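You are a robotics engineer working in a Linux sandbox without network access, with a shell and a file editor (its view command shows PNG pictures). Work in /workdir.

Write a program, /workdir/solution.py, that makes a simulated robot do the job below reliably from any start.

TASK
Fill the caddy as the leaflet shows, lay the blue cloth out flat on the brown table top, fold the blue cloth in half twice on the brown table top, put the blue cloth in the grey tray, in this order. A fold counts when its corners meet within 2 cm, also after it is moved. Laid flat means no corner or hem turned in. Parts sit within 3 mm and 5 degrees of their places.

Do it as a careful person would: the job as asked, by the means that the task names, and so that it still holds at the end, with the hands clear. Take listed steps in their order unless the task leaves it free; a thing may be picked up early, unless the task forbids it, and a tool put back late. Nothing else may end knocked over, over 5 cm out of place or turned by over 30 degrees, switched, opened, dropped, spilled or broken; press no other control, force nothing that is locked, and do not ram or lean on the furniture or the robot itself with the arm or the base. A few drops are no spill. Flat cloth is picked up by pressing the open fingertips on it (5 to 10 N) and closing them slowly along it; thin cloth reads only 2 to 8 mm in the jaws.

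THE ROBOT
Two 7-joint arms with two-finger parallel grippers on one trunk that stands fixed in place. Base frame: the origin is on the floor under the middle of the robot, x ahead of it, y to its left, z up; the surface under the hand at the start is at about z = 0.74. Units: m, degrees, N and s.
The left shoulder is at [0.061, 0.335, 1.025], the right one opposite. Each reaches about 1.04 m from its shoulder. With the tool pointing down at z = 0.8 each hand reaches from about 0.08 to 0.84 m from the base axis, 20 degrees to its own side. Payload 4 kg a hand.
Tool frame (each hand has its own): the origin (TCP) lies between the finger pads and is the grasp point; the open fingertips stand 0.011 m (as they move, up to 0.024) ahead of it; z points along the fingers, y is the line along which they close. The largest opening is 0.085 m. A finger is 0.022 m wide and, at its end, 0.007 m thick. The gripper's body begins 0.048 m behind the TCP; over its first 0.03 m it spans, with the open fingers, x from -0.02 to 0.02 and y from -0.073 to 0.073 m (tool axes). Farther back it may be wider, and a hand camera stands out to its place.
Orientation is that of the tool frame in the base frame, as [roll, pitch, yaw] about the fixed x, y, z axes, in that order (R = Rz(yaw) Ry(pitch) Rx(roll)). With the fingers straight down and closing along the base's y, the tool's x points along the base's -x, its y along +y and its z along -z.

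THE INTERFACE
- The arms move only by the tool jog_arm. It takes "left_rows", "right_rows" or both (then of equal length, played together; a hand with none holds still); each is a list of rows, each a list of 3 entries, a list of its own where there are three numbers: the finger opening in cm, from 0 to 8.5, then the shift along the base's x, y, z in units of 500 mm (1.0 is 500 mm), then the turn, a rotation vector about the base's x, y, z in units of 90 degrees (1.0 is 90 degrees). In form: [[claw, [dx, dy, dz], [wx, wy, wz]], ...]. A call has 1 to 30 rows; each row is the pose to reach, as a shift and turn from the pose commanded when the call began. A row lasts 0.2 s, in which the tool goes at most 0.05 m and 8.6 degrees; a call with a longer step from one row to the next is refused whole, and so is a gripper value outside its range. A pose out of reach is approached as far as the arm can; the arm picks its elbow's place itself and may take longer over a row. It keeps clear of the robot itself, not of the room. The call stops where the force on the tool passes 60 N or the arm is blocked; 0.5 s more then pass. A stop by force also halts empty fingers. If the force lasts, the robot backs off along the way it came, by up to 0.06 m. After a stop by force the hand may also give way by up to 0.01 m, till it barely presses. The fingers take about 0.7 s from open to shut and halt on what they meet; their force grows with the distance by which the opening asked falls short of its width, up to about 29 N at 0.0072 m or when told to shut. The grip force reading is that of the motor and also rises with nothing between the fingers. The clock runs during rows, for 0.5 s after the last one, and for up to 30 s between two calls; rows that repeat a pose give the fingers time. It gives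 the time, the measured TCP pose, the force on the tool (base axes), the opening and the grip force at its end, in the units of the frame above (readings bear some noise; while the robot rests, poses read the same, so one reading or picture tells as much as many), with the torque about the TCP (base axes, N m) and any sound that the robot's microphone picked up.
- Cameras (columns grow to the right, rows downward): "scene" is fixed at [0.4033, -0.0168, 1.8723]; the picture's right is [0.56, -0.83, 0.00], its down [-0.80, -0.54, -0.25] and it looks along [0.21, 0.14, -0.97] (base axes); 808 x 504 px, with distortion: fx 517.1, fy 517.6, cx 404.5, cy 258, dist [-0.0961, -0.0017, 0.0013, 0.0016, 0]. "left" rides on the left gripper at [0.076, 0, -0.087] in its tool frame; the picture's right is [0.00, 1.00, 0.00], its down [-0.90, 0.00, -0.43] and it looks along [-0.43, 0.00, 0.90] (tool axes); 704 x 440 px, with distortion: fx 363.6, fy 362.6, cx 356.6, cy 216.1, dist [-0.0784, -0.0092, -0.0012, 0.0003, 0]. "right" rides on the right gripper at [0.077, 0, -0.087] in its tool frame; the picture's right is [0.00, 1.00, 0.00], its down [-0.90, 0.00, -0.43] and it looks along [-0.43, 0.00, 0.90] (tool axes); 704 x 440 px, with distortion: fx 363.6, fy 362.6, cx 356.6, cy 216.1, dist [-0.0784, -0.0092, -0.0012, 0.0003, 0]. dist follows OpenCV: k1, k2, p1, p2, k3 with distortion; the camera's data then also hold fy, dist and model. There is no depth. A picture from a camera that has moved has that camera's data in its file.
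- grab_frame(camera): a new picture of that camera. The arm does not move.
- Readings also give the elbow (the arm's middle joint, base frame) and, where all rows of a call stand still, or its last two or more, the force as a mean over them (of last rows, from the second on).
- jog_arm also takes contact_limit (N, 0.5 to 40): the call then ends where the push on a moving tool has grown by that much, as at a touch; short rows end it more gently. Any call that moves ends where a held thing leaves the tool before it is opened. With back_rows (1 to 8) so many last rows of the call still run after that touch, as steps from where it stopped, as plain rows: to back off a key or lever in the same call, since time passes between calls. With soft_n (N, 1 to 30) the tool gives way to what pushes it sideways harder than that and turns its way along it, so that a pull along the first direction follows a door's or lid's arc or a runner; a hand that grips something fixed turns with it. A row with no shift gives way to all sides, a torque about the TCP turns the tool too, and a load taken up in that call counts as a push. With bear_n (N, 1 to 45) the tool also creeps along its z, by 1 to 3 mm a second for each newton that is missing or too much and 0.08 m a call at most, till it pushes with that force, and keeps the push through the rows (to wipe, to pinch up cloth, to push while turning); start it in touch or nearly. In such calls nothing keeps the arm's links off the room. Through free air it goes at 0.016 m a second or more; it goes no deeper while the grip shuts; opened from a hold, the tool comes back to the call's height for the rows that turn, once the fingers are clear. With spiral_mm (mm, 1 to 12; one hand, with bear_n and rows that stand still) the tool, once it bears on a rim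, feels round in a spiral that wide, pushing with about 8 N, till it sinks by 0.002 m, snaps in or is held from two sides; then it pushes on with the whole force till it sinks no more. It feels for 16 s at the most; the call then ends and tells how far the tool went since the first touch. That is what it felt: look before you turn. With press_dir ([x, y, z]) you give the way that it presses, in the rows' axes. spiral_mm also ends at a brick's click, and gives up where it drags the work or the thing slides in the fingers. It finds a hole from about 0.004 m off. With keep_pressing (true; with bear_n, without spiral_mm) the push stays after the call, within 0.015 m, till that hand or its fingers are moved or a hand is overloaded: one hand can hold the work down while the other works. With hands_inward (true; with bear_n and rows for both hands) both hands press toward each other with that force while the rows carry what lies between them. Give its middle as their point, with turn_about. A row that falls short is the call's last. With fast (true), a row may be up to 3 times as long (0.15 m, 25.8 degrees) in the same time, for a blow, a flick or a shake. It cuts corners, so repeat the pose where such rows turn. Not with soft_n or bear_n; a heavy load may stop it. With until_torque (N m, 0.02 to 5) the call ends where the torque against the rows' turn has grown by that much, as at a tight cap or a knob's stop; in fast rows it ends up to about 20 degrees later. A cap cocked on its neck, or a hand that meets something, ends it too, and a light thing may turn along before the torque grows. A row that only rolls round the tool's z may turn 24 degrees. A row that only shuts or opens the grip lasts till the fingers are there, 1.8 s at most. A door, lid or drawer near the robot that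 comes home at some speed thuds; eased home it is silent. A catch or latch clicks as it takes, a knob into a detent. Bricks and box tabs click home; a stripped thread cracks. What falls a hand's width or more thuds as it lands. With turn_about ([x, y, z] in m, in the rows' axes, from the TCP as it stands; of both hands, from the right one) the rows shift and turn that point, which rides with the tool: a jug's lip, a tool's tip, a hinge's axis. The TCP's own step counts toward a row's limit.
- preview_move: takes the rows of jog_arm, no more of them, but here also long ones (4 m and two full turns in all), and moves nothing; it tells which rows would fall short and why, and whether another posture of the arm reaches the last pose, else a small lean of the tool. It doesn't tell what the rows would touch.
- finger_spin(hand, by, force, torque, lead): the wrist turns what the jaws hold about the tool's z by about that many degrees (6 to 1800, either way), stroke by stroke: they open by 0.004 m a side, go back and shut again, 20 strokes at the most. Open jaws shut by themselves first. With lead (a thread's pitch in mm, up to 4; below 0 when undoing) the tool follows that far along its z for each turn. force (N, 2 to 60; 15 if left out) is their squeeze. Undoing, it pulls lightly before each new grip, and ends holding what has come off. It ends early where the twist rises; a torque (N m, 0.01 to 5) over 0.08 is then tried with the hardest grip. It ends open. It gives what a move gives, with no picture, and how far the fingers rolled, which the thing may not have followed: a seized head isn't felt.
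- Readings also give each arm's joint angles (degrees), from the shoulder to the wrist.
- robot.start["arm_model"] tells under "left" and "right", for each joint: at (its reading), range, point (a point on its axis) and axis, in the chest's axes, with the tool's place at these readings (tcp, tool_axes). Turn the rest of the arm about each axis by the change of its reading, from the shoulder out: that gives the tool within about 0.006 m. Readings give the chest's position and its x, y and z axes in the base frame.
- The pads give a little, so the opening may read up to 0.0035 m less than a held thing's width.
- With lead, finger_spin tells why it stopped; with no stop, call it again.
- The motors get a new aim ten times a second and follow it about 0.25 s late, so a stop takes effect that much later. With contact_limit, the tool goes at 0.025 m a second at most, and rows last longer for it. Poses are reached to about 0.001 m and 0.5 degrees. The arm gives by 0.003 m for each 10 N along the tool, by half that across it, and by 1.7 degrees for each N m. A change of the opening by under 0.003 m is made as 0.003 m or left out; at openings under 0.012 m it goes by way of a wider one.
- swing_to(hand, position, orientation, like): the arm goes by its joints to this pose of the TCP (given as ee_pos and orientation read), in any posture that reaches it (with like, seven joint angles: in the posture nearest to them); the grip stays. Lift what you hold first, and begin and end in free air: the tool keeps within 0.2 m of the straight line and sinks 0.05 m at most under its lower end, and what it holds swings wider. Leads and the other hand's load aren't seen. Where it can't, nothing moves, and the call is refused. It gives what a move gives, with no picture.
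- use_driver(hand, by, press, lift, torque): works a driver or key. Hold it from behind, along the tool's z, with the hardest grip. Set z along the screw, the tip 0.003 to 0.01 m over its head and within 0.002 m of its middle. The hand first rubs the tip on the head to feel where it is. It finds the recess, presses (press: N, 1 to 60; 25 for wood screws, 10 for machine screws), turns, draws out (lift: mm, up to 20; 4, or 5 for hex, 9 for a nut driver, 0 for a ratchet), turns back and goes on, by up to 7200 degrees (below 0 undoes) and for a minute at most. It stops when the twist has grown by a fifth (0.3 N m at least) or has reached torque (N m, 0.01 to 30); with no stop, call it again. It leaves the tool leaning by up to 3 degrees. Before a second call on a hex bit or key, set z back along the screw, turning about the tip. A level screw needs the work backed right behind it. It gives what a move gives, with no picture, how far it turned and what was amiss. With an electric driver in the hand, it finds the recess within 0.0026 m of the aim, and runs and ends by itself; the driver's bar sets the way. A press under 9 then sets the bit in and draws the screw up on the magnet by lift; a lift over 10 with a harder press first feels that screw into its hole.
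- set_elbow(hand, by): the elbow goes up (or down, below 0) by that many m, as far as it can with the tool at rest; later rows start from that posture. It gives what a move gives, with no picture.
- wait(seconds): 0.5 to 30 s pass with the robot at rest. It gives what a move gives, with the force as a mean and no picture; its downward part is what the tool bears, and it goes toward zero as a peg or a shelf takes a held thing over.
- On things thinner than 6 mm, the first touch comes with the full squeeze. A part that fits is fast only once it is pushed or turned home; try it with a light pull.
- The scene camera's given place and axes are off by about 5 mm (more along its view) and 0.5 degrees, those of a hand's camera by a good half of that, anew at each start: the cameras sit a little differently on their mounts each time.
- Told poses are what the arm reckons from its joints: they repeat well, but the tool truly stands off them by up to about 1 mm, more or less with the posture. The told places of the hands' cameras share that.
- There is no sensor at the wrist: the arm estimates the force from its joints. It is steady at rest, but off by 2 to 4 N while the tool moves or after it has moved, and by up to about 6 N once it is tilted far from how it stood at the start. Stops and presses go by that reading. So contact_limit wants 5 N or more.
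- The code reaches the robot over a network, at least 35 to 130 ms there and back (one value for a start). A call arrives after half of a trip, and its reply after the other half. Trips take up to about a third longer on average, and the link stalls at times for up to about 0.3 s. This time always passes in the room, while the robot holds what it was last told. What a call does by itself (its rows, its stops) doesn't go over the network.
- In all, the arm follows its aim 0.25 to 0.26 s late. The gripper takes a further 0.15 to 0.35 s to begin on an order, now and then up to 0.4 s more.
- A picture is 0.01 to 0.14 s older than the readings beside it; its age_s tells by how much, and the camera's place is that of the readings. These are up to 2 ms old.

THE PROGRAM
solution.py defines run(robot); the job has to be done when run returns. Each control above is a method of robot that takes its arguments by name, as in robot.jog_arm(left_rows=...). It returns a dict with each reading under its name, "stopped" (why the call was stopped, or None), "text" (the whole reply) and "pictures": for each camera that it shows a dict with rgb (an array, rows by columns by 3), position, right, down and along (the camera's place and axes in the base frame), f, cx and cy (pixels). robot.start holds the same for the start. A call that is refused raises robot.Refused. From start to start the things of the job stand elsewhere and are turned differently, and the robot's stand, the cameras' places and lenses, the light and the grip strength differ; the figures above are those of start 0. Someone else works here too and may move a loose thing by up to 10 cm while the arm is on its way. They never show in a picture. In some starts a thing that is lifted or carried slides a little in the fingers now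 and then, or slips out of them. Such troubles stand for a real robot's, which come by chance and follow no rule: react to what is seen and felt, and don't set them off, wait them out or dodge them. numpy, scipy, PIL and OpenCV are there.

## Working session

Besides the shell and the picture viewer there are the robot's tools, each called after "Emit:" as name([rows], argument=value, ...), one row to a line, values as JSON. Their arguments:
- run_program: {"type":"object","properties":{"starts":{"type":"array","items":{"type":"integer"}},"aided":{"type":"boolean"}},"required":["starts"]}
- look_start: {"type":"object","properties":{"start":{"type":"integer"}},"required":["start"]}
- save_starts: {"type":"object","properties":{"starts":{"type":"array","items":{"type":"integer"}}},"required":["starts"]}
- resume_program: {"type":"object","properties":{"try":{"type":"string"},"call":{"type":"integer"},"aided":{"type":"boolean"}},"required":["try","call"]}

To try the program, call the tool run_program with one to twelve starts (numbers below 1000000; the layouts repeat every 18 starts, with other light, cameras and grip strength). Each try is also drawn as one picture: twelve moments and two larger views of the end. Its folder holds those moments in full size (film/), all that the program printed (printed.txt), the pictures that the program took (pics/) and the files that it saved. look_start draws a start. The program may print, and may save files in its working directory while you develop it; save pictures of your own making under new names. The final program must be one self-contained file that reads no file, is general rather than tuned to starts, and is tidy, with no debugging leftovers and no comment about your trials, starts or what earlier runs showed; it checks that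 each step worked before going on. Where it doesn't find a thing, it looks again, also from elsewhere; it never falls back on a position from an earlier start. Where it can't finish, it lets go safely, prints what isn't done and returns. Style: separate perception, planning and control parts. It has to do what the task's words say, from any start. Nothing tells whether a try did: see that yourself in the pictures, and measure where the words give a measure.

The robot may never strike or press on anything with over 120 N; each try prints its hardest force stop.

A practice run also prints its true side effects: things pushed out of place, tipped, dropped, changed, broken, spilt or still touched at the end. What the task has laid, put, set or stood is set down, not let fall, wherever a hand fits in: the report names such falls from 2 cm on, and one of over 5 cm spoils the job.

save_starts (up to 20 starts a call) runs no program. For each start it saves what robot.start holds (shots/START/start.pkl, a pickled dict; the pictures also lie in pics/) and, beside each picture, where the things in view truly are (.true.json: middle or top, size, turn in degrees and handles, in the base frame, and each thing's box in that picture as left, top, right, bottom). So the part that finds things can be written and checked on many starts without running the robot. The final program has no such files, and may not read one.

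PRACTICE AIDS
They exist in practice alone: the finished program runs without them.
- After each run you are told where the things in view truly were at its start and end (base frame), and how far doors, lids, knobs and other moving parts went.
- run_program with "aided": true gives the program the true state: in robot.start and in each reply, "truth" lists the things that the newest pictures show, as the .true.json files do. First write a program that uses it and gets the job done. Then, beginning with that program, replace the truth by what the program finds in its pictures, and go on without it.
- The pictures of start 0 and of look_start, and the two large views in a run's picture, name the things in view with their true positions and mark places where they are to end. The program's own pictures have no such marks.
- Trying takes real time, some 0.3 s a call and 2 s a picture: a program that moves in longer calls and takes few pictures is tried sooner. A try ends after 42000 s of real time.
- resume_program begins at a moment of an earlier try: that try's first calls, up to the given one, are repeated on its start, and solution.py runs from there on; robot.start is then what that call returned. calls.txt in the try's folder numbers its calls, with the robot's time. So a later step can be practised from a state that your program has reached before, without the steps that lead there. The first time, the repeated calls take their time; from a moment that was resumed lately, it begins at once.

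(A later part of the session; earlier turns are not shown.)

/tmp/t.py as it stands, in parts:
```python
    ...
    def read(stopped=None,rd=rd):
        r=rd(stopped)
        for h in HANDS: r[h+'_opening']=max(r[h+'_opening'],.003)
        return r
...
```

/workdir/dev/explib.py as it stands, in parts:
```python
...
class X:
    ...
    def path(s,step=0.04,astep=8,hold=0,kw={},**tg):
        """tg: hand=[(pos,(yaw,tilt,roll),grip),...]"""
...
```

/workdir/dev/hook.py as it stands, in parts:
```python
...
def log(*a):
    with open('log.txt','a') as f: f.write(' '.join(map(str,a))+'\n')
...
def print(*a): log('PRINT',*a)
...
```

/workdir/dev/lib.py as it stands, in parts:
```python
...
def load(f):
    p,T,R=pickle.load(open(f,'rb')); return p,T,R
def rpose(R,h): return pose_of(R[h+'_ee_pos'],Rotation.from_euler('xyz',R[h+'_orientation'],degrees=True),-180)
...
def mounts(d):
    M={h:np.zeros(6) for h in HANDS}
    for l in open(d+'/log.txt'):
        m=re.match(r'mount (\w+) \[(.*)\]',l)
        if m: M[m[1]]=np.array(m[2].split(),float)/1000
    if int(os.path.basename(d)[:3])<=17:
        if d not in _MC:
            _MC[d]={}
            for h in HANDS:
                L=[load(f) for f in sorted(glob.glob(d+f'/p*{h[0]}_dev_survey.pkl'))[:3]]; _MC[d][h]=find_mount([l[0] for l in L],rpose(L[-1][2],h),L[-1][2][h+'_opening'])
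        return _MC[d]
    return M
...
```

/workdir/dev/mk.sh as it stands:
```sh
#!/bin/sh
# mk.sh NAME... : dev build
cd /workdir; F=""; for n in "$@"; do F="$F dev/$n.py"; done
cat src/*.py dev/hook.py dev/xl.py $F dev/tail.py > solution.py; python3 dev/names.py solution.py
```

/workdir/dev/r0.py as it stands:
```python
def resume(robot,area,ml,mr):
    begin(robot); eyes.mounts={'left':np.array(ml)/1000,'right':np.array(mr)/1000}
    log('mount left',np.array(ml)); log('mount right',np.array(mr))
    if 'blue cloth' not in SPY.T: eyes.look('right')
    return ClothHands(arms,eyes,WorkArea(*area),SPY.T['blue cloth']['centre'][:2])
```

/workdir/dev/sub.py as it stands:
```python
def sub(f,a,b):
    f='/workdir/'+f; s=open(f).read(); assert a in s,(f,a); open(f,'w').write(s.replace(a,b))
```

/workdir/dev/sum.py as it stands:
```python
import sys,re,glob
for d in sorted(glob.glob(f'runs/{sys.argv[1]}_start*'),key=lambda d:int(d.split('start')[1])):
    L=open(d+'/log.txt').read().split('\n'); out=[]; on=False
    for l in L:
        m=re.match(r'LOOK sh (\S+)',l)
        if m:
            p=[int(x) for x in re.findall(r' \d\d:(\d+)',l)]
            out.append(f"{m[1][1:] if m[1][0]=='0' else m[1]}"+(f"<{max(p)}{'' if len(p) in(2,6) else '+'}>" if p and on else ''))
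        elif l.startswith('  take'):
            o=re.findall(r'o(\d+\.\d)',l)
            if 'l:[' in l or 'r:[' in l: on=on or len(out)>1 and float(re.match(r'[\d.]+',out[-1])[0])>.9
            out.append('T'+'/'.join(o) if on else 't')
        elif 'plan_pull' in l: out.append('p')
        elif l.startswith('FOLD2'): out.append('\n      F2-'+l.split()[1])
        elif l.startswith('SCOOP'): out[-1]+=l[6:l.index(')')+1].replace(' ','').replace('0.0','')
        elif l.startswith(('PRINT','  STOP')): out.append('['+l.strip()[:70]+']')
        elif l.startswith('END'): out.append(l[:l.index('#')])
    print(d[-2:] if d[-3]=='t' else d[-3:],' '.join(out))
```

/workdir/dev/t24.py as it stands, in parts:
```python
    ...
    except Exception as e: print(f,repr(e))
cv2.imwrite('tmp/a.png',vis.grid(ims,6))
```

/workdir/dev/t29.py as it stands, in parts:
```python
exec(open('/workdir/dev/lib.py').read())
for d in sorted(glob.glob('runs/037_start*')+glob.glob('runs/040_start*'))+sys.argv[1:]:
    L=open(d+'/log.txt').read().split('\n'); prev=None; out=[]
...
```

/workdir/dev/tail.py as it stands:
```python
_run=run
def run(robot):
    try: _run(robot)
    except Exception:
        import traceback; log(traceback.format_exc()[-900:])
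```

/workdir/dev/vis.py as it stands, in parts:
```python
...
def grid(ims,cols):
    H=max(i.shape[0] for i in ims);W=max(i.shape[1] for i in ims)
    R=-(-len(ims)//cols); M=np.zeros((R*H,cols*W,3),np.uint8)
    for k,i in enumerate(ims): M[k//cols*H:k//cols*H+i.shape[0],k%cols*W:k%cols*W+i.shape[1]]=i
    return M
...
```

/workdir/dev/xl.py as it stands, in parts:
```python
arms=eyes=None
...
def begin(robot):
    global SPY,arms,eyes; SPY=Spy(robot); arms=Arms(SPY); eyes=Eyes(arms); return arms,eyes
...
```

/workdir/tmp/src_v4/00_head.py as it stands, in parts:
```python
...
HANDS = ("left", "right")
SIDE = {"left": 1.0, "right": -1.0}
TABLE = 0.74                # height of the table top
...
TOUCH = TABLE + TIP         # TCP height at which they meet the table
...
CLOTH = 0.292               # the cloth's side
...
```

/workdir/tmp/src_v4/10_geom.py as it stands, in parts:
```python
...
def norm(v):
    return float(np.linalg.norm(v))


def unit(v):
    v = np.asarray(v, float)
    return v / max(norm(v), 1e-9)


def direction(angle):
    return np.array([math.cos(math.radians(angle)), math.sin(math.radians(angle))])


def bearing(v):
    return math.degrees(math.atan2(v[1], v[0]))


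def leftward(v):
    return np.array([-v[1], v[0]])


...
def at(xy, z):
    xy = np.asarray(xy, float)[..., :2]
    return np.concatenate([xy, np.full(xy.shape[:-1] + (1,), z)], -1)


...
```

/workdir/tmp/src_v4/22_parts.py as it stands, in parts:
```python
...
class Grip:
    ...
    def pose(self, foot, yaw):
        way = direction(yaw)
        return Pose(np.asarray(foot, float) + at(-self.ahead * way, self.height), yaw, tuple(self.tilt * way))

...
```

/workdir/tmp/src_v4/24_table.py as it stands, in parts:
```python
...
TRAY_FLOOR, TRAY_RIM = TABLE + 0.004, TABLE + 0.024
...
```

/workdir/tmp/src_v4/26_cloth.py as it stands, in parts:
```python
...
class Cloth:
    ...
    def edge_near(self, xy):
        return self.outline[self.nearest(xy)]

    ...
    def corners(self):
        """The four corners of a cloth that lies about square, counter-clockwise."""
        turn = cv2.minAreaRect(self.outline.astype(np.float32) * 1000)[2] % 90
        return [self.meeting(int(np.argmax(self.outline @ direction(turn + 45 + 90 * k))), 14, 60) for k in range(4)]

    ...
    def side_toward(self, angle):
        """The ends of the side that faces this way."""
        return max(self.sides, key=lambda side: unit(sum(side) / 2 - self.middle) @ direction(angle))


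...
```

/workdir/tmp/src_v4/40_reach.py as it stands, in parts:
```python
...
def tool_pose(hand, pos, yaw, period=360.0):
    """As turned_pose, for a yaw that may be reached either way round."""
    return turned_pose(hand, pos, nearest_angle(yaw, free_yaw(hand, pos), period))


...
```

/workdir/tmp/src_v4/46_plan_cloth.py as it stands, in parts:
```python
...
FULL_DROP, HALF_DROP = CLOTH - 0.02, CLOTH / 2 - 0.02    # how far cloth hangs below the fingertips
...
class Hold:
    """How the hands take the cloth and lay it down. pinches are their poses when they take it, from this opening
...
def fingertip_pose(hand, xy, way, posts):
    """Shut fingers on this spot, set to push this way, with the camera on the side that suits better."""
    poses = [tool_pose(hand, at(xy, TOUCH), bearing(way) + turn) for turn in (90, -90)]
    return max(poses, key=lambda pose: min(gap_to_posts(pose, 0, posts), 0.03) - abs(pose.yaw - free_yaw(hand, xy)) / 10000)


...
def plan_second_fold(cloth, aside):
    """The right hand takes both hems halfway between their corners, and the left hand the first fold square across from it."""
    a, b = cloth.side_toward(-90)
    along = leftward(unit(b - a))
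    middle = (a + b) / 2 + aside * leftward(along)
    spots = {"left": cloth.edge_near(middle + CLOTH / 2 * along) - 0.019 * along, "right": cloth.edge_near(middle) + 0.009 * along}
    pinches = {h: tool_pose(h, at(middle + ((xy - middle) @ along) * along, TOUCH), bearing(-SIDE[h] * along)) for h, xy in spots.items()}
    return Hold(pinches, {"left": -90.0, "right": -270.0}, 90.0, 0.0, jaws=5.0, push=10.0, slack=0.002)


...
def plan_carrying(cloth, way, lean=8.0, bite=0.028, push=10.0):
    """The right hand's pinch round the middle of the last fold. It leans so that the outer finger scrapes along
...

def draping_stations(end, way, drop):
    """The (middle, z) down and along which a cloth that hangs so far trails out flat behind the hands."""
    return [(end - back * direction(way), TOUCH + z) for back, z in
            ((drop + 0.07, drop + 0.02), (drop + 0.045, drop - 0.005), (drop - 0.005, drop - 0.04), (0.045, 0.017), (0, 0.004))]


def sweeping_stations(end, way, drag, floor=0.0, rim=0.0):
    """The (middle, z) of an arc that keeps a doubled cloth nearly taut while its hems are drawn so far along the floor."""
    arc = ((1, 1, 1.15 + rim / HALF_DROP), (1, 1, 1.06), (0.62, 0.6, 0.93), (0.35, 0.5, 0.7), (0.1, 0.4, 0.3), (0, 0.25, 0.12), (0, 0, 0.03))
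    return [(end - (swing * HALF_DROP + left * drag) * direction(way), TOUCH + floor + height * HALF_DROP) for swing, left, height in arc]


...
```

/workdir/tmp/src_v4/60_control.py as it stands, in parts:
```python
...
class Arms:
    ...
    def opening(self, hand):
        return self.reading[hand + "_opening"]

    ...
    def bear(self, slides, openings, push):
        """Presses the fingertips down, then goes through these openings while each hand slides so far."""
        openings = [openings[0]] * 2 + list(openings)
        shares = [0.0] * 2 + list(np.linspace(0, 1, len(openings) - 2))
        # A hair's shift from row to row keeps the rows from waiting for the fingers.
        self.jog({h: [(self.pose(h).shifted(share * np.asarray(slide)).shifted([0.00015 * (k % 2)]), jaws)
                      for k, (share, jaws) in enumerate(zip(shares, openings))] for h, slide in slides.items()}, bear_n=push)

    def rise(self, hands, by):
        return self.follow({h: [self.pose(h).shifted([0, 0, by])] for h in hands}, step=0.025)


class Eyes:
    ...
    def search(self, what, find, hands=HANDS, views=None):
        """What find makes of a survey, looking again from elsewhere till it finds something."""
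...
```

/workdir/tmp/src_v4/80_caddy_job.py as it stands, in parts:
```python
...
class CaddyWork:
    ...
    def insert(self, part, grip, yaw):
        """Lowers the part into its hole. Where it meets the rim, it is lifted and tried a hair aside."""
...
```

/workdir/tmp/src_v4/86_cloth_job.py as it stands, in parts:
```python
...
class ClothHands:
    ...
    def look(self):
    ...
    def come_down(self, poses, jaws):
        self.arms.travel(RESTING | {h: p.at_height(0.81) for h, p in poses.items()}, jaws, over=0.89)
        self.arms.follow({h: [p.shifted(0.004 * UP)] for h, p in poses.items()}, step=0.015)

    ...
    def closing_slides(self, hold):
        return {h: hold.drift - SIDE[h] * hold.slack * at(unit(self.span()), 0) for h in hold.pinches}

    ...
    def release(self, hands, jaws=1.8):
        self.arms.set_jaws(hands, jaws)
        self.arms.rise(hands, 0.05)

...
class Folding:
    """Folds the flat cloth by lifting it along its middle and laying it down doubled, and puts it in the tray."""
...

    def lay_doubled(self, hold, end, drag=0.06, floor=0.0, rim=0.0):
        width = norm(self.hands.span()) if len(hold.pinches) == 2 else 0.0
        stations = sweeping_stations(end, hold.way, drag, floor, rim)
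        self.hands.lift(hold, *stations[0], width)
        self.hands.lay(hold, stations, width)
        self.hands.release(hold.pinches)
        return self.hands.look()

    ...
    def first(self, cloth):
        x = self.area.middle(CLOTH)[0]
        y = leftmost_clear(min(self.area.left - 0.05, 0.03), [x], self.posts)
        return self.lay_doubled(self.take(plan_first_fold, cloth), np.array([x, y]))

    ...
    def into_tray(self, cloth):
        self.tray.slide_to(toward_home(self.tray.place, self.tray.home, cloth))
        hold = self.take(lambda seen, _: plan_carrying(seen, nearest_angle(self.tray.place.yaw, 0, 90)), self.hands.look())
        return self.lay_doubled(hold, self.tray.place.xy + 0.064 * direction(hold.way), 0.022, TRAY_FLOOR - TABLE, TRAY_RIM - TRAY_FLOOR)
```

```bash
cd /workdir && cat > dev/t30.py <<'EOF'
exec(open('/workdir/dev/lib.py').read()); sys.path.insert(0,'dev'); import vis
ims=[]
for d in sorted(glob.glob('runs/037_start*')+glob.glob('runs/040_start*')):
    L=open(d+'/log.txt').read().split('\n'); prev=None; seen=False
    for i,l in enumerate(L):
        if l.startswith('LOOK'): prev=float(l.split()[2])
        if l.startswith('  take') and 'l:[' in l and 'r:[' in l and .47<prev<.55 and not seen and ' 0' in l[-16:]+' 0':
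            if not any('l:[' in x and x.startswith('  lay') for x in L[:i]): continue
            seen=True; n=int(re.search(r'#(\d+)',l)[1]); p,T,R=load(glob.glob(d+f'/p{n+2:03d}r*')[0])
            im=cv2.resize(p['rgb'][230:400,250:460,::-1],None,fx=1.8,fy=1.8,interpolation=cv2.INTER_CUBIC); im=np.ascontiguousarray(((im.astype(float)-10)*1.3).clip(0,255).astype(np.uint8))
            cv2.putText(im,d[-2:]+' '+l[l.index('r:['):].split()[0],(3,14),0,.45,(0,255,255)); ims.append(im)
cv2.imwrite('tmp/a.png',vis.grid(ims,5))
EOF
python3 dev/t30.py; grep -A12 "^def plan_carrying" tmp/src_v3/46_plan_cloth.py; grep -A12 "def into_tray" tmp/src_v3/86_cloth_job.py;  grep -B1 -A8 "def lay_doubled" tmp/src_v3/86_cloth_job.py; grep -A8 "^def .*stations" tmp/src_v3/46_plan_cloth.py
```

```text
def plan_carrying(cloth, tray):
    """The right hand's pinch round the middle of the last fold, to lay the cloth square in the tray."""
    a, b = cloth.side_toward(0)
    out, yaw = -leftward(unit(b - a)), nearest_angle(tray.yaw, 0, 90)
    pinch = tool_pose("right", at(cloth.edge_near((a + b) / 2) - 0.005 * out, TOUCH), bearing(out) - 90)
    return Hold({"right": pinch}, {"right": yaw - 90}, 0.0, yaw, push=6.0, drift=-0.019 * out)


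def carrying_path(hold, start, middle, width, z):
    """From the hands' poses straight up, then across and round with the cloth hanging between them."""
    span = start.get("left", start["right"]).xy - start["right"].xy
    first_middle, first_line = start["right"].xy + span / 2, nearest_angle(bearing(span), hold.line)
    end = hold.poses(middle, width, z)
    def into_tray(self, cloth):
        self.tray.slide_to(toward_home(self.tray.place, self.tray.home, cloth))
        hold = self.take(lambda seen, _: plan_carrying(seen, self.tray.place), self.hands.look())
        return self.lay_doubled(hold, self.tray.place.xy + (CLOTH / 4 - 0.02) * direction(hold.way), 0.004)

    def lay_doubled(self, hold, end, floor=0.0):
        width = norm(self.hands.span()) if len(hold.pinches) == 2 else 0.0
        middle, z = laying_stations(hold, end, HALF_DROP, floor)[0]
        self.hands.lift(hold, middle, width, z)
        self.hands.lay(hold, end, width, HALF_DROP, floor)
        self.hands.release(hold.pinches)
        return self.hands.look()

    def take(self, plan, cloth):
def laying_stations(hold, end, drop, floor=0.0):
    """The (middle, z) down and along which a cloth that hangs so far trails out flat behind the hands."""
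    return [(end - back * direction(hold.way), TOUCH + floor + z) for back, z in
            ((drop + 0.07, drop + 0.02), (drop + 0.045, drop - 0.005), (drop - 0.005, drop - 0.04), (0.045, 0.017), (0, 0.004))]


def paths_through(hold, stations, width):
    poses = [hold.poses(middle, width, z) for middle, z in stations]
    return {h: [p[h] for p in poses] for h in hold.yaws}


def cloth_view_poses(xy):
    return {h: tool_pose(h, at([xy[0], xy[1] + SIDE[h] * 0.13], 1.06), -90 * SIDE[h]) for h in HANDS}
```

View /workdir/tmp/a.png

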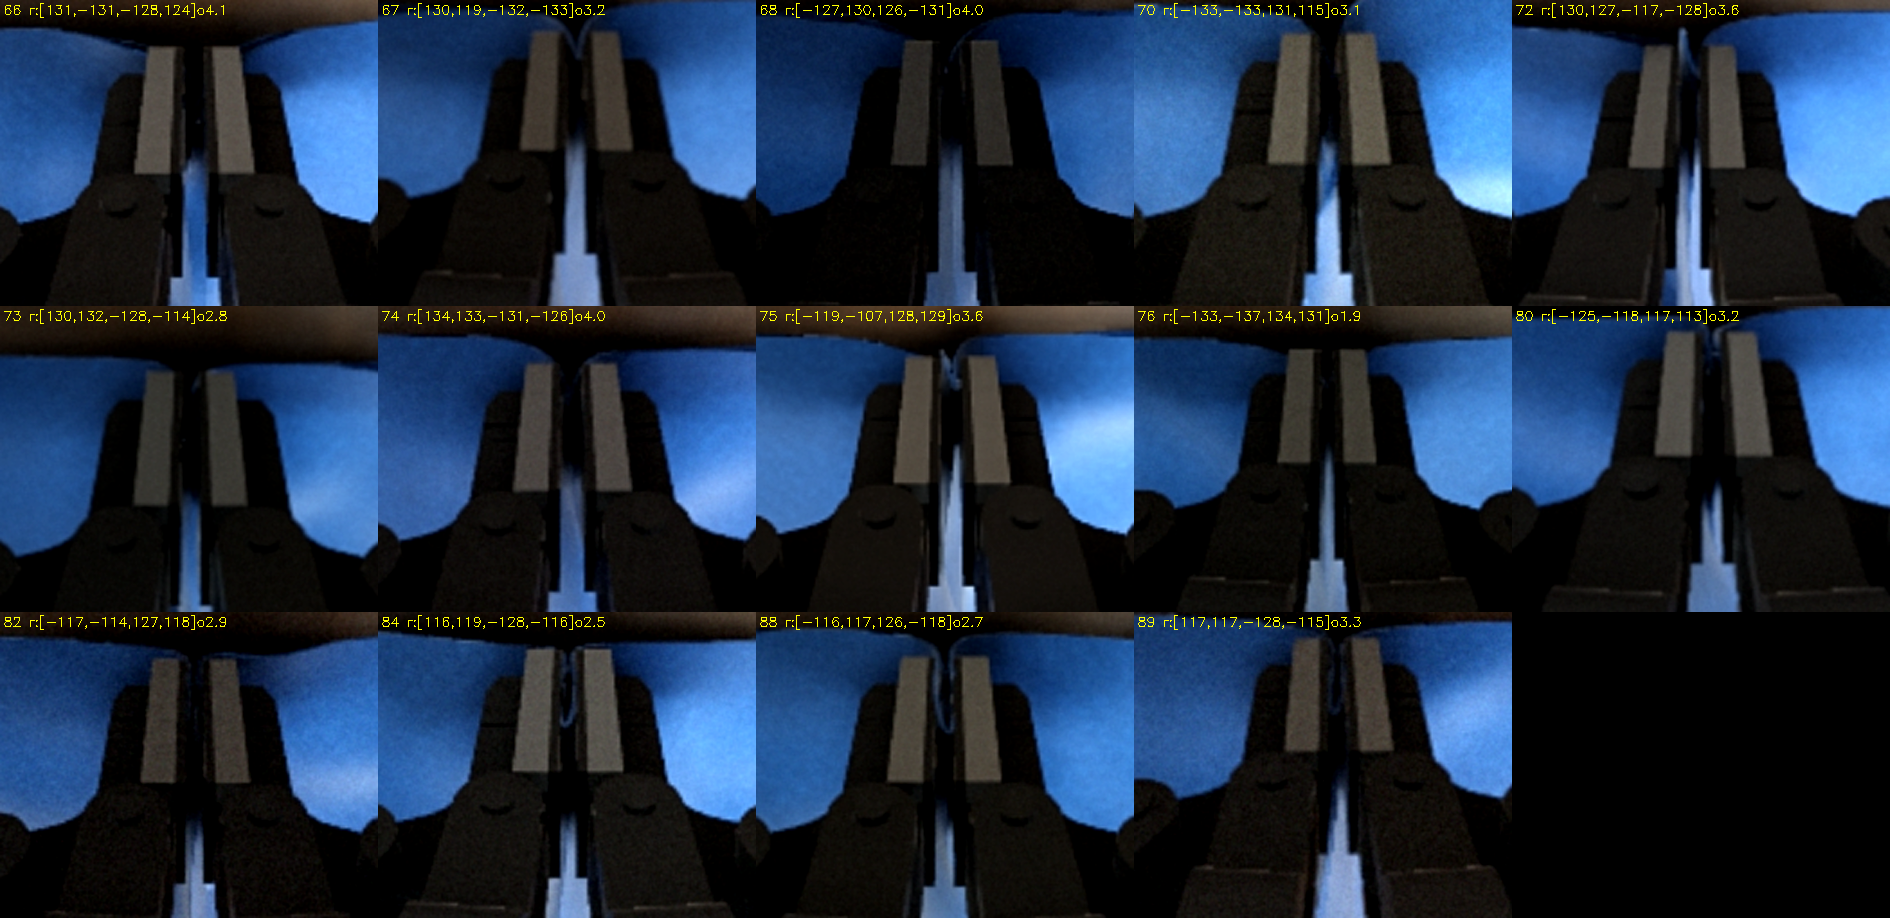

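```bash
cd /workdir && cat > dev/t31.py <<'EOF'
exec(open('/workdir/dev/lib.py').read())
for d in sorted(glob.glob('runs/037_start*')+glob.glob('runs/040_start*'))+sys.argv[1:]:
    L=open(d+'/log.txt').read().split('\n'); prev=None
    for i,l in enumerate(L):
        if l.startswith('LOOK'): prev=(float(l.split()[2]),np.array(json.loads(re.search(r'\[\[.*\]\]',l)[0]))/1000)
        if l.startswith('  take') and 'r:[' in l and .48<prev[0]<.55 and any('l:[' in x and x.startswith('  lay') for x in L[:i]):
            n=int(re.search(r'#(\d+)',l)[1]); _,T,R=load(sorted(glob.glob(d+f"/p{n+1:03d}*"))[0]); C0=prev[1]; C1=np.array(T['blue cloth']['own_corners']); p=rpose(R,'right')
            far=C0[:,0]>C0[:,0].mean(); A=sorted(np.flatnonzero(far),key=lambda k:C0[k,2]); B=[next(j for j in np.flatnonzero(~far) if (j-k)%2) for k in A]
            if C0[A[0],2]+C0[B[0],2]>C0[A[1],2]+C0[B[1],2]: A,B=A[::-1],B[::-1]
            s=''
            for nm,a,b in zip(('bot','top'),A,B):
                u=unit(C0[a,:2]-C0[b,:2]); m=(C0[a,:2]+C0[b,:2])/2
                s+=f" {nm}: len{norm(C0[a]-C0[b])*1e3:.0f} off{(p.xy-m)@u*1e3:+.1f} in{(p.xy-m)@leftward(u)*1e3:+.0f} drawn far{(C0[a,:2]-C1[a,:2])@u*1e3:3.0f} near{-(C0[b,:2]-C1[b,:2])@u*1e3:3.0f} |"
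            print(d[-2:],s,f"o {R['left_opening']*1e3:.1f}/{R['right_opening']*1e3:.1f}"); break
EOF
python3 dev/t31.py
```

```text
66  bot: len298 off+0.3 in+8 drawn far 18 near 18 | top: len290 off-0.7 in+7 drawn far 18 near 20 | o 3.2/4.1
67  bot: len296 off-1.2 in+9 drawn far 16 near 17 | top: len284 off-6.4 in+6 drawn far 16 near 17 | o 2.3/3.2
68  bot: len288 off+4.2 in+9 drawn far 12 near 19 | top: len291 off-0.1 in+12 drawn far 14 near 20 | o 4.0/4.0
70  bot: len294 off-3.3 in+10 drawn far 18 near 28 | top: len299 off+2.0 in+7 drawn far 15 near 20 | o 2.8/3.1
72  bot: len291 off+1.8 in+9 drawn far 27 near 20 | top: len296 off+1.4 in+7 drawn far 19 near 19 | o 6.7/3.6
73  bot: len296 off+2.5 in+6 drawn far 17 near 20 | top: len291 off+5.1 in+7 drawn far 26 near 21 | o 3.7/2.8
74  bot: len297 off+2.1 in+8 drawn far 15 near 18 | top: len292 off+4.8 in+8 drawn far 15 near 17 | o 3.5/4.0
75  bot: len292 off+1.3 in+10 drawn far 26 near 18 | top: len281 off+5.0 in+1 drawn far 29 near 17 | o 3.2/3.6
76  bot: len297 off-0.2 in+7 drawn far 12 near 14 | top: len295 off-1.2 in+9 drawn far 16 near 15 | o 2.4/1.9
78  bot: len294 off+0.6 in+76 drawn far 16 near 29 | top: len291 off+2.0 in+73 drawn far 20 near 30 | o 66.0/2.9
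79  bot: len290 off+2.6 in+72 drawn far 23 near 27 | top: len295 off+1.6 in+74 drawn far 26 near 28 | o 66.4/2.8
80  bot: len290 off-1.1 in+8 drawn far 21 near 31 | top: len296 off+2.0 in+11 drawn far 28 near 33 | o 2.7/3.2
81  bot: len290 off+2.8 in+70 drawn far 29 near 40 | top: len291 off+2.3 in+76 drawn far 28 near 41 | o 66.1/2.3
82  bot: len281 off+5.9 in+1 drawn far 21 near 19 | top: len292 off+1.3 in+11 drawn far 28 near 29 | o 2.9/2.9
83  bot: len294 off-2.1 in+76 drawn far 29 near 27 | top: len293 off-0.1 in+78 drawn far 29 near 28 | o 66.5/2.7
84  bot: len298 off+1.3 in+5 drawn far 20 near 31 | top: len290 off+2.4 in+4 drawn far 27 near 31 | o 2.7/2.5
85  bot: len284 off-11.0 in+67 drawn far  8 near 27 | top: len294 off+5.3 in+77 drawn far 22 near 32 | o 66.3/2.7
86  bot: len295 off+0.5 in+73 drawn far 20 near 30 | top: len291 off+4.8 in+76 drawn far 26 near 31 | o 66.4/2.4
87  bot: len289 off+0.4 in+76 drawn far 16 near 15 | top: len285 off+3.7 in+71 drawn far 22 near 33 | o 66.5/2.3
88  bot: len293 off+2.4 in+11 drawn far 26 near 23 | top: len292 off+0.2 in+12 drawn far 31 near 29 | o 2.7/2.7
89  bot: len295 off-0.7 in+8 drawn far 20 near 30 | top: len291 off+0.4 in+9 drawn far 30 near 29 | o 2.6/3.3
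```

```bash
cd /workdir && for s in 82 85 87; do echo == $s; grep "LOOK\|take\|lay " runs/040_start$s/log.txt | awk '/FOLD2/{exit} {print}' | grep -B40 -m1 "sh 0.[45][019] L" | tail -$([ $s = 85 ] && echo 30 || echo 7) | grep -v "  lay" | sed 's/LOOK sh //; s/ d\[[0-9,]*\]//; s/ D[0-9,]* / /; s/ t[0-9]* rt[0-9]*//; s/\[[0-9]*,-\?[0-9]*,\([0-9]*\)\]/z\1/g' | cut -c1-170; done
```

```text
== 82
1.00 L[287,281,288,287] g[(1,91),(2,109),(5,90),(1,97)] sw[9,8,3,4] S[286,284,289,290] #189 [z1,z14,z1,z2] 0.97
0.97 L[289,276,289,282] g[(2,90),(3,107),(7,90),(2,87)] sw[11,6,5,3] S[289,279,290,286] #196 [z1,z12,z2,z1] 0.96
0.98 L[288,278,293,286] g[(1,91),(3,106),(6,90),(2,87)] sw[10,6,5,3] S[286,282,294,288] #203 [z1,z13,z1,z1] 0.97
0.99 L[287,279,293,287] g[(2,92),(4,102),(6,90),(4,88)] sw[9,6,5,2] S[287,282,294,289] #210 [z1,z14,z1,z1] 0.97
  take #215  l:[131,-124,-128,131]o2.0 r:[132,-123,-128,131]o2.0 
0.50 L[137,291,143,295] g[(4,92),(1,93),(1,94),(3,86)] sw[4,2,3,6] 01:13 23:12 #227 [z7,z3,z1,z4] 0.49
== 85
0.98 L[271,288,292,288] g[(3,90),(13,88),(2,88),(3,89)] sw[3,12,3,2] S[275,278,295,294] #210 [z5,z8,z2,z2] 0.97
  take #214  l:c3z33o2.3y-183 r:c2z30o2.0y-183 
0.99 S[279,280,290,293] #228 [z3,z8,z1,z1] 0.96
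  take #233  l:c0[-36,-1,14]o1.6y-268 r:c1z27o2.3y-180 
0.99 L[272,287,290,285] g[(2,92),(12,93),(4,88),(2,94)] sw[3,12,2,5] S[277,276,294,291] #247 [z3,z8,z1,z1] 0.98
0.98 L[270,292,292,285] g[(4,83),(13,92),(6,82),(2,91)] sw[3,11,2,1] S[274,282,293,290] #254 [z5,z8,z2,z1] 0.97
1.02 S[280,283,296,297] #261 [z4,z8,z1,z3] 1.0
  take #265  l:c3z33o2.3y-182 r:c2z30o2.0y-180 
1.01 L[275,291,287,294] g[(4,88),(13,92),(4,87),(3,91)] sw[4,12,3,4] S[281,281,289,294] #279 [z3,z8,z2,z1] 0.99
0.98 L[274,294,290,283] g[(4,83),(11,94),(5,81),(2,94)] sw[3,12,2,2] S[277,282,293,290] #286 [z3,z8,z4,z1] 0.97
1.00 S[278,281,292,295] #293 [z4,z8,z4,z1] 0.98
  take #298  l:c0[-36,-5,20]o2.0y-268 r:c1[-1,16,26]o2.3y-182 
0.97 L[268,285,289,287] g[(2,83),(10,97),(4,85),(2,92)] sw[5,13,1,3] S[271,274,291,291] #312 [z7,z8,z2,z1] 0.96
0.99 S[273,282,293,295] #319 [z6,z8,z2,z1] 0.98
  take #323  l:c3z30o2.0y-181 r:c2z30o2.0y-179 
1.00 L[273,291,282,296] g[(4,86),(13,92),(3,88),(3,92)] sw[3,13,2,5] S[279,281,286,294] #337 [z6,z8,z1,z1] 0.98
1.00 L[274,293,290,288] g[(2,88),(11,95),(4,86),(3,91)] sw[4,12,2,2] S[277,283,293,294] #344 [z6,z8,z1,z1] 1.0
1.00 S[277,281,292,295] #351 [z6,z8,z1,z4] 0.98
  take #356  l:c0z32o2.0y-365 r:c1[-1,2,25]o2.0y-168 
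0.99 L[289,275,293,292] g[(3,90),(2,86),(12,90),(3,90)] sw[2,3,13,4] S[281,282,293,295] #371 [z4,z7,z1,z3] 1.0
0.99 S[277,284,293,294] #378 [z3,z7,z2,z2] 0.96
  take #383  l:[-132,-116,132,133]o2.0 r:[-131,-118,131,134]o2.0 
0.51 L[291,141,300,142] g[(2,92),(7,82),(4,88),(3,89)] sw[3,3,5,1] 03:9 12:24 #395 [z1,z1,z4,z5] 0.51
== 87
0.94 L[272,279,279,273] g[(5,96),(6,89),(5,86),(6,94)] sw[7,1,5,11] S[279,282,272,279] #148 [z15,z1,z1,z12] 0.93
0.96 L[281,283,282,274] g[(5,95),(5,86),(3,88),(9,86)] sw[7,2,5,8] S[281,286,279,281] #157 [z15,z1,z3,z12] 0.94
0.99 L[289,283,284,278] g[(6,95),(4,91),(4,86),(6,93)] sw[9,3,3,8] S[284,287,286,284] #164 [z14,z1,z2,z12] 0.95
  take #169  l:[121,-131,-125,128]o2.1 r:[122,-130,-125,128]o2.1 
0.49 L[296,137,289,125] g[(7,97),(4,86),(6,89),(5,93)] sw[10,3,6,4] 01:16 23:12 #181 [z15,z1,z4,z14] 0.49
```

```bash
cd /workdir && cat > dev/t32.py <<'EOF'
exec(open('/workdir/dev/lib.py').read())
for d in sorted(sum([glob.glob(f'runs/{a}_start*') for a in sys.argv[1:]],[])):
    L=open(d+'/log.txt').read().split('\n'); out=[]
    for i,l in enumerate(L):
        if l.startswith('LOOK'):
            C=np.array(json.loads(re.search(r'\[\[.*\]\]',l)[0])); sh=float(l.split()[2])
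            if L[i-1].startswith('   plan_pull') and L[i+1].startswith('   plan_pull'): continue
            out.append(f"{sh*100:.0f}:"+''.join('.' if z<5 else ('-' if z<10 else '^') for z in C[:,2]))
        if l.startswith('  take'):
            if 'l:[' in l and 'r:[' in l and sh>.9: break
            out.append('('+''.join(m[0]+('' if not m[1] else ('h' if abs(int(m[1].split(',')[1]))>9 else 'p')) for m in re.findall(r':c(\d)(?:\[([-\d,]+)\])?',l))+')')
    print(d[-2:],' '.join(out))
EOF
python3 dev/t32.py 037 040
```

```text
66 21:^..- (0h2p) 40:^.^. (0p1h) 76:^.^. (2h1h) 95:..-. (1h0h) 98:..-. 101:..-.
67 35:-... (3h0h) 86:.^.. (2h1h) 53:.^.. (3h0h) 95:-^.. 97:-^.. (2h1h) 97:-... (3h0h) 98:-^.. 101:.^.. (2h1h) 99:.^.. 101:.^..
68 24:...^ (3h0p) 65:.^.- (3h2h) 70:.^.^ (0p1h) 96:.... (3h2p) 94:.-.. 100:.-..
69 25:.... 25:.... 25:.... (0p2h)
70 22:.... (0p2p) 34:-..- (3h2p) 44:-... (3h0p) 44:-... (2p) 39:^... (3h0p) 77:^^-- (2h1h) 95:.-.. (0h1h) 98:.-.. (1h2h) 99:.-.. 102:.-..
71 25:^..^ (0p2h) 54:.... (0h3p) 76:...^ (3p2p) 81:^..^ (0p1h) 30:^-.. (0h2p) 52:^.-. (3h2h) 78:^.-. (0h1h) 76:-... (3h0h) 87:-... (2h3h)
72 21:-.^. (3p2p) 72:..-^ (3p0h) 97:.... 99:..-.
73 30:...^ (0p2p) 40:-.-- (0p1p) 73:-^.- (2h1h) 99:.... 101:....
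74 21:^..- (1p2p) 49:.-.. (0p3h) 71:.... (2p1h) 97:.... 101:-...
75 21:.... (3h2p) 67:-^^- (1h2p) 97:.^^. 99:.^^.
76 30:-..^ (0h2p) 37:.-.. (0h2h) 44:.-.. (0h3h) 95:..-. (1h2h) 99:.... 102:...-
77 26:^..- (0p2p) 41:^... (3h2p) 26:..^. (3p1p) 36:-.-. (0p) 46:^... (0h3h) 33:-... (0h2p) 46:^^.^ (0h1h) 87:^^^. (0h1h) 90:.-^. (1h2p)
78 21:-... (0h2p) 46:..-. (3p2h) 89:...- (0h3h) 93:..-. 100:.--.
79 23:^... (0p2p) 33:..^^ (3h2h) 78:..^. (0h3h) 90:.^.. 99:.^..
80 27:-..^ (0p2h) 44:-... (3p2h) 96:-... 100:-...
81 26:...^ (0p2h) 43:...- (0p2p) 46:...- (0h3h) 26:...^ (0p) 35:..^- (0h3h) 74:.^.. (1p2h) 71:.-.. (3h2p) 92:.-.. 97:.... (0h1h) 99:.... 100:....
82 19:^... (3h2p) 61:.^.- (0h1h) 87:.... (3h2h) 98:.... 99:.... (0p3h) 100:.^.. 99:.^..
83 28:-..- (0p2h) 56:..-. (0p1p) 23:.-.. (0p3h) 73:-.-^ (0p2p) 48:^^^. (3h2h) 82:-... (3h0p) 86:-... (3h2h) 91:-... (3h0p) 88:^... (2h3h) 93:-... (1h0h) 86:.... (2h3h) 98:..-. 101:....
84 21:^..- (0p2h) 45:^.^. (0h1h) 72:-.^. (2p1h) 95:..^. 99:..^. (3h0h) 98:..^. 99:..-.
85 35:-... (3h0h) 91:-^.. (0h1p) 98:--^. 98:.--. (3h2h) 99:.-.. (0p1h) 98:--.. 98:--.. (3h2h) 99:.-.. (0p1h) 99:.-.. 102:.-.. (3h2h) 101:.-.. 100:.-.. (0p1h) 97:--.. 99:--.. (3h2h) 100:--.. 100:--.. (0h1p) 99:.-.. 99:.-..
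86 23:...^ (3h2p) 69:.^.^ (0h1h) 23:-^.. (0h1h) 67:^^.^ (1h2h) 73:.^.^ (0h1h) 73:.-.- (3h2p) 98:.... (0h1p) 89:.^.. 99:.... (3h2h) 98:.... 101:....
87 25:.... (0h2p) 43:-.^- (0p1h) 74:.... (2p1h) 94:^..^ 99:^..^
88 22:.... (3h2p) 65:.^-- (0p1p) 26:^... (0p) 58:^... (3h2p) 97:-... 101:....
89 24:^..^ (0p2h) 47:.... (0p3h) 78:.... (2h1h) 98:.... 101:....
```

```bash
cd /workdir
python3 - <<'EOF'
exec(open('/workdir/dev/sub.py').read())
s=open('/workdir/src/46_plan_cloth.py').read()
a=s.index('def draping_stations'); b=s.index('def paths_through')
s=s[:a]+'''def draping_stations(end, way, drop, floor=0.0):
    """The (middle, z) down and along which a cloth that hangs so far trails out flat behind the hands."""
    return [(end - back * direction(way), TOUCH + floor + z) for back, z in
            ((drop + 0.07, drop + 0.02), (drop + 0.045, drop - 0.005), (drop - 0.005, drop - 0.04), (0.045, 0.017), (0, 0.004))]


'''+s[b:]
a=s.index('def plan_carrying'); b=s.index('def carrying_path')
s=s[:a]+'''def plan_carrying(cloth, way):
    """The right hand's pinch round the middle of the last fold: the inner finger stays, the outer one turns the fold up."""
    a, b = cloth.side_toward(0)
    out = -leftward(unit(b - a))
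    pinch = tool_pose("right", at(cloth.edge_near((a + b) / 2) - 0.005 * out, TOUCH), bearing(out) - 90)
    return Hold({"right": pinch}, {"right": way - 90}, 0.0, way, push=6.0, drift=at(-0.019 * out, 0))


'''+s[b:]
s=s.replace('jaws=5.0, push=10.0','jaws=4.4, push=12.0')
open('/workdir/src/46_plan_cloth.py','w').write(s)
sub('src/86_cloth_job.py','end, drag=0.06, floor=0.0, rim=0.0)','end, floor=0.0)')
sub('src/86_cloth_job.py','sweeping_stations(end, hold.way, drag, floor, rim)','draping_stations(end, hold.way, HALF_DROP, floor)')
sub('src/86_cloth_job.py','0.064 * direction(hold.way), 0.022, TRAY_FLOOR - TABLE, TRAY_RIM - TRAY_FLOOR)','(CLOTH / 4 - 0.02) * direction(hold.way), TRAY_FLOOR - TABLE)')
EOF
for s in 80 87 89; do grep "mount\|work_area" runs/040_start$s/log.txt; done
cat > dev/i7.py <<'EOF'
STATES={'80':((.363,-.36,.2),), }
def fold2_trial(H,cells,w,push,rows,off=0.0,inset=.009,fold_inset=.019,slack=.002):
    cloth=H.look(); C0=corners(); near=np.argsort(C0[:,0])[:2]; a,b=cloth.side_toward(-90); u=unit(b-a); u=u*np.sign(u[0]); along=leftward(u)
    n=C0[near[np.argmin(C0[near]@at(u,0))],:2]; m=cloth.edge_near(n+cells*.01215*u); m=m+u*((n-m)@u+cells*.01215+off)
    spots={'left':cloth.edge_near(m+CLOTH/2*along)-fold_inset*along,'right':cloth.edge_near(m)+inset*along}
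    P={h:tool_pose(h,at(m+((xy-m)@along)*along,TOUCH),bearing(-SIDE[h]*along)) for h,xy in spots.items()}
    hold=Hold(P,{'left':-90.,'right':-270.},90.,0.,jaws=w,push=push,slack=slack)
    H.come_down(P,w); arms.bear(H.closing_slides(hold),np.linspace(w,0,rows),push); o0=[arms.opening(h)*1e3 for h in HANDS]
    arms.rise(P,.014); eyes.look('right'); C1=corners(); far=[k for k in range(4) if k not in near]; near=sorted(near,key=lambda k:C0[k,2]); far=[next(j for j in far if (j-k)%2) for k in near]
    log(f'TRIAL k{cells} w{w} F{push} rows{rows} off{off*1e3:.0f} in{inset*1e3:.0f}: o {o0[0]:.1f}/{o0[1]:.1f} -> {arms.opening("left")*1e3:.1f}/{arms.opening("right")*1e3:.1f}',
        *[f'| c{k} z{(C0[k,2]-.74)*1e3:.0f} at{((arms.pose("right").xy-C0[k,:2])@u-cells*.01215)*1e3:+.0f} near{(C1[k,:2]-C0[k,:2])@u*1e3:.0f} far{(C0[j,:2]-C1[j,:2])@u*1e3:.0f}' for k,j in zip(near,far)])
    H.release(HANDS); return hold
def uncurl(H,k,w0,w1,s=.028,push=8):
    C=corners(); u=unit(C[(k+2)%4,:2]-C[k,:2]); z=min(C[k,2]-.741,.0177); tip=C[k,:2]-u*(.0177-math.sqrt(.0177**2-z*z))
    h='left' if tip[1]>C[:,1].mean() else 'right'; p=fingertip_pose(h,tip+s*u,u,[])
    H.come_down({h:p},w0); arms.bear({h:np.zeros(2)},np.linspace(w0,w1,5),push); eyes.look(h); c=corners()[k]
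    arms.rise([h],.04); eyes.look(h); d=corners()[k]; log(f'UNCURL c{k} w{w0}>{w1} z{(C[k,2]-.74)*1e3:.0f} in grip s{(c[:2]-tip)@u*1e3:.0f} z{(c[2]-.74)*1e3:.0f} o{arms.opening(h)*1e3:.1f} after s{(d[:2]-tip)@u*1e3:.0f} z{(d[2]-.74)*1e3:.0f}')
def run(robot):
    begin(robot); eyes.look('right'); T=SPY.T['blue cloth']; key=min(KNOWN,key=lambda k:abs(KNOWN[k][0]-robot.start['t'])); H=resume(SPY.r,*KNOWN[key][1:]); lab(H,key,T['lies_open']>.8)
EOF
python3 - <<'EOF'
import re,glob
K={}
for s,n in ((80,159),(87,164),(89,186),(82,210),(85,378),(88,217)):
    t=open(f'/workdir/runs/040_start{s}/log.txt').read()
    tt=float(re.search(rf'#{n} t(\d+)',t)[1]); A=[round(float(x),3) for x in re.search(r'near=([\d.]+), right=([-\d.]+), left=([-\d.]+)',t).groups()]
    M=[[float(x) for x in re.search(rf'mount {h} \[(.*)\]',t)[1].split()] for h in('left','right')]
    K[s]=(tt,A,*M); print(s,tt,re.search(rf'#{n} t\d+ rt(\d+)',t)[1])
f=open('/workdir/dev/i7.py').read().replace("STATES={'80':((.363,-.36,.2),), }",'KNOWN='+repr(K)); open('/workdir/dev/i7.py','w').write(f)
EOF
cat > dev/j1.py <<'EOF'
def lab(H,key,flat):
    if flat:
        H.look()
        for k in range(4):
            if corners()[k,2]>.749: uncurl(H,k,3.6,2.0)
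        H.look()
        for k in range(4):
            if corners()[k,2]>.749: uncurl(H,k,3.6,0.8)
        Folding(H,None,[]).first(H.look())
    for cells,w,push,rows in ((20,4.4,16,5),(16,4.4,10,5),(12,4.4,16,9),(8,4.0,16,5),(4,4.7,16,5)): fold2_trial(H,cells,w,push,rows)
    H.look()
EOF
sh dev/mk.sh h0 r0 i7 j1; tail -5 runs/040_start80/calls.txt | cut -c1-100; sed -n 157,161p runs/040_start80/calls.txt | cut -c1-100
```

```text
mount left [ 0.78  1.25  2.96 -0.63 -0.37 -2.37]
mount right [-2.13  3.34  4.92 -0.32 -0.65  0.3 ]
   plan_work_area WorkArea(near=0.36300000000000016, right=-0.34799999999999975, left=0.20100000000000073)
mount left [-0.74  3.51 -1.76  0.16  0.28  0.61]
mount right [-3.38  2.99  4.03 -0.18  0.83 -0.42]
   plan_work_area WorkArea(near=0.33, right=-0.4019999999999998, left=0.057000000000000606)
mount left [-1.24  3.15 -0.57 -0.27 -0.8  -1.11]
mount right [-1.36  3.93 -1.55  0.07 -0.36 -1.77]
   plan_work_area WorkArea(near=0.33, right=-0.34799999999999975, left=0.20400000000000074)
80 254.0 1396
87 255.0 1398
89 291.0 1637
82 341.0 1795
85 604.0 3281
88 344.0 1997
277 439.7 s grab_frame
278 442.8 s jog_arm
279 443.8 s jog_arm
280 443.8 s grab_frame
281 445.2 s jog_arm
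157 254.3 s jog_arm
158 254.4 s grab_frame
159 254.4 s grab_frame
160 257.4 s jog_arm
161 258.7 s jog_arm
```

```bash
cd /workdir && sed -i "s/key=min(KNOWN,key=lambda k:abs(KNOWN\[k\]\[0\]-robot.start\['t'\]))/key=min([k for k in KNOWN if (k in(87,82,85))==(T['lies_open']>.8)],key=lambda k:abs(KNOWN[k][0]-robot.start['t']))/" dev/i7.py && sh dev/mk.sh h0 r0 i7 j1 && grep -c "k in(87" solution.py
```

```text
1
```

Emit:
resume_program(try="runs/040_start80", call=159, aided=true)

```text
start 80: the program ran to its end; ended at 349 s after 54 calls; force stops 0; side effects: none; picture: runs/041_start80/film.png
truly, at the start (base frame, m): cleaning caddy middle [0.697, 0.301, 0.755], turned 84.0 degrees; screen cleaner middle [0.551, 0.275, 0.791], turned -152.0 degrees; dusting brush middle [0.609, 0.248, 0.783], turned -102.0 degrees; swab tube middle [0.459, 0.438, 0.782], turned 78.0 degrees; putty tub middle [0.46, 0.356, 0.769], turned 67.0 degrees; blue cloth middle [0.619, 0.092, 0.756], its own corners [[0.514, 0.145, 0.747], [0.554, 0.108, 0.741], [0.661, -0.002, 0.741], [0.751, 0.135, 0.768]], 28% lying open; brown table top top [0.74, -0.18, 0.74], turned -90.0 degrees; cloth tray top [0.518, -0.133, 0.744], turned -83.0 degrees; grey tray middle [0.518, -0.133, 0.752], turned -83.0 degrees
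truly, at the end (base frame, m): cleaning caddy middle [0.697, 0.302, 0.755], turned 84.0 degrees; screen cleaner middle [0.688, 0.228, 0.799], turned -26.0 degrees; dusting brush middle [0.693, 0.276, 0.791], turned -52.0 degrees; swab tube middle [0.699, 0.321, 0.79], turned 132.0 degrees; putty tub middle [0.704, 0.372, 0.777], turned 147.0 degrees; blue cloth middle [0.545, -0.029, 0.745], its own corners [[0.672, -0.093, 0.741], [0.67, -0.091, 0.746], [0.438, -0.094, 0.741], [0.425, -0.086, 0.741]], 40% lying open; brown table top top [0.74, -0.18, 0.74], turned -90.0 degrees; cloth tray top [0.816, -0.129, 0.744], turned -90.0 degrees; white spacer middle [0.565, -0.36, 0.751], turned -90.0 degrees; white spacer middle [0.49, -0.36, 0.751], turned -90.0 degrees; white spacer middle [0.565, -0.406, 0.751], turned -90.0 degrees; white spacer middle [0.49, -0.406, 0.751], turned -90.0 degrees; grey tray middle [0.816, -0.129, 0.752], turned -90.0 degrees; white spacer middle [0.565, -0.452, 0.751], turned -90.0 degrees; white spacer middle [0.49, -0.452, 0.751], turned -90.0 degrees
```

Emit:
resume_program(try="runs/040_start87", call=164, aided=true)

```text
start 87: the program ran to its end; ended at 405 s after 92 calls; force stops 0; side effects: none; picture: runs/042_start87/film.png
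truly, at the start (base frame, m): cleaning caddy middle [0.608, 0.244, 0.755], turned 81.0 degrees; screen cleaner middle [0.442, 0.204, 0.791], turned 168.0 degrees; dusting brush middle [0.555, 0.396, 0.783], turned 97.0 degrees; swab tube middle [0.523, 0.234, 0.782], turned -57.0 degrees; putty tub middle [0.473, 0.383, 0.769], turned -13.0 degrees; blue cloth middle [0.559, 0.059, 0.755], its own corners [[0.454, 0.121, 0.741], [0.496, 0.068, 0.741], [0.622, -0.032, 0.741], [0.609, 0.131, 0.742]], 26% lying open; brown table top top [0.69, -0.23, 0.74], turned -90.0 degrees; cloth tray top [0.624, -0.199, 0.744], turned -109.0 degrees; caddy leaflet middle [0.794, 0.268, 0.873], turned -87.0 degrees; grey tray middle [0.624, -0.199, 0.752], turned -109.0 degrees; teal patch lead middle [0.658, 0.603, 0.743]; teal plug middle [0.768, 0.583, 0.746], turned -90.0 degrees
truly, at the end (base frame, m): cleaning caddy middle [0.608, 0.245, 0.755], turned 81.0 degrees; screen cleaner middle [0.596, 0.172, 0.799], turned -94.0 degrees; dusting brush middle [0.604, 0.221, 0.791], turned 173.0 degrees; swab tube middle [0.611, 0.264, 0.79], turned 18.0 degrees; putty tub middle [0.62, 0.315, 0.777], turned 58.0 degrees; blue cloth middle [0.521, -0.046, 0.746], its own corners [[0.426, -0.111, 0.746], [0.427, -0.116, 0.741], [0.649, -0.108, 0.743], [0.638, -0.113, 0.748]], 37% lying open; brown table top top [0.69, -0.23, 0.74], turned -90.0 degrees; cloth tray top [0.783, -0.202, 0.744], turned -90.0 degrees; white spacer middle [0.515, -0.41, 0.751], turned -90.0 degrees; white spacer middle [0.44, -0.41, 0.751], turned -90.0 degrees; caddy leaflet middle [0.794, 0.268, 0.873], turned -87.0 degrees; grey tray middle [0.783, -0.202, 0.752], turned -90.0 degrees; white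 spacer middle [0.515, -0.456, 0.751], turned -90.0 degrees; white spacer middle [0.44, -0.456, 0.751], turned -90.0 degrees
```

```bash
cd /workdir; for d in runs/041_* runs/042_*; do echo $d; ls -l --time-style=+%T $d/p00[1-4]* $d/log.txt | awk '{print $6}' | tr '\n' ' '; echo; grep -v "^LOOK\|^mount" $d/log.txt | cut -c1-220; done
```

```text
runs/041_start80
21:28:07 21:12:59 21:13:03 21:13:04 
TRIAL k20 w4.4 F16 rows5 off0 in9: o 4.0/6.7 -> 4.0/4.0 | c2 z1 at+0 near24 far11 | c3 z1 at-6 near21 far12
TRIAL k16 w4.4 F10 rows5 off0 in9: o 5.3/10.0 -> 4.0/10.0 | c2 z1 at+0 near17 far2 | c3 z1 at-3 near17 far-4
TRIAL k12 w4.4 F16 rows9 off0 in9: o 5.5/5.3 -> 1.5/2.0 | c2 z1 at-0 near14 far-7 | c3 z1 at-3 near12 far-5
TRIAL k8 w4.0 F16 rows5 off0 in9: o 6.7/3.2 -> 2.5/2.7 | c2 z1 at+1 near10 far1 | c3 z1 at-2 near7 far1
TRIAL k4 w4.7 F16 rows5 off0 in9: o 3.5/3.2 -> 3.5/3.2 | c3 z1 at+1 near8 far-2 | c2 z1 at-0 near20 far-2
runs/042_start87
22:19:32 21:55:45 21:55:51 21:55:52 
UNCURL c0 w3.6>2.0 z14 in grip s16 z0 o20.0 after s5 z8
UNCURL c3 w3.6>2.0 z12 in grip s7 z0 o19.1 after s-3 z2
  take #26  l:[125,-129,-110,129]o2.1 r:[123,-131,-110,128]o2.1 
  lay #31  l:[125,133,110,121]o2.1 r:[125,133,112,123]o2.1 01:14 23:17
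TRIAL k20 w4.4 F16 rows5 off0 in9: o 3.7/2.1 -> 3.2/2.1 | c1 z1 at-3 near19 far14 | c0 z11 at-0 near20 far10
TRIAL k16 w4.4 F10 rows5 off0 in9: o 3.2/2.8 -> 3.2/2.8 | c1 z1 at-2 near18 far-7 | c0 z12 at-0 near21 far-1
TRIAL k12 w4.4 F16 rows9 off0 in9: o 5.3/6.0 -> 2.1/2.8 | c1 z1 at-0 near16 far-2 | c0 z12 at-2 near16 far-3
TRIAL k8 w4.0 F16 rows5 off0 in9: o 2.3/5.5 -> 2.3/2.8 | c1 z1 at+0 near13 far-1 | c0 z12 at-1 near13 far-1
TRIAL k4 w4.7 F16 rows5 off0 in9: o 3.9/3.2 -> 3.7/3.2 | c1 z1 at+1 near22 far-1 | c0 z11 at-1 near20 far-1
```

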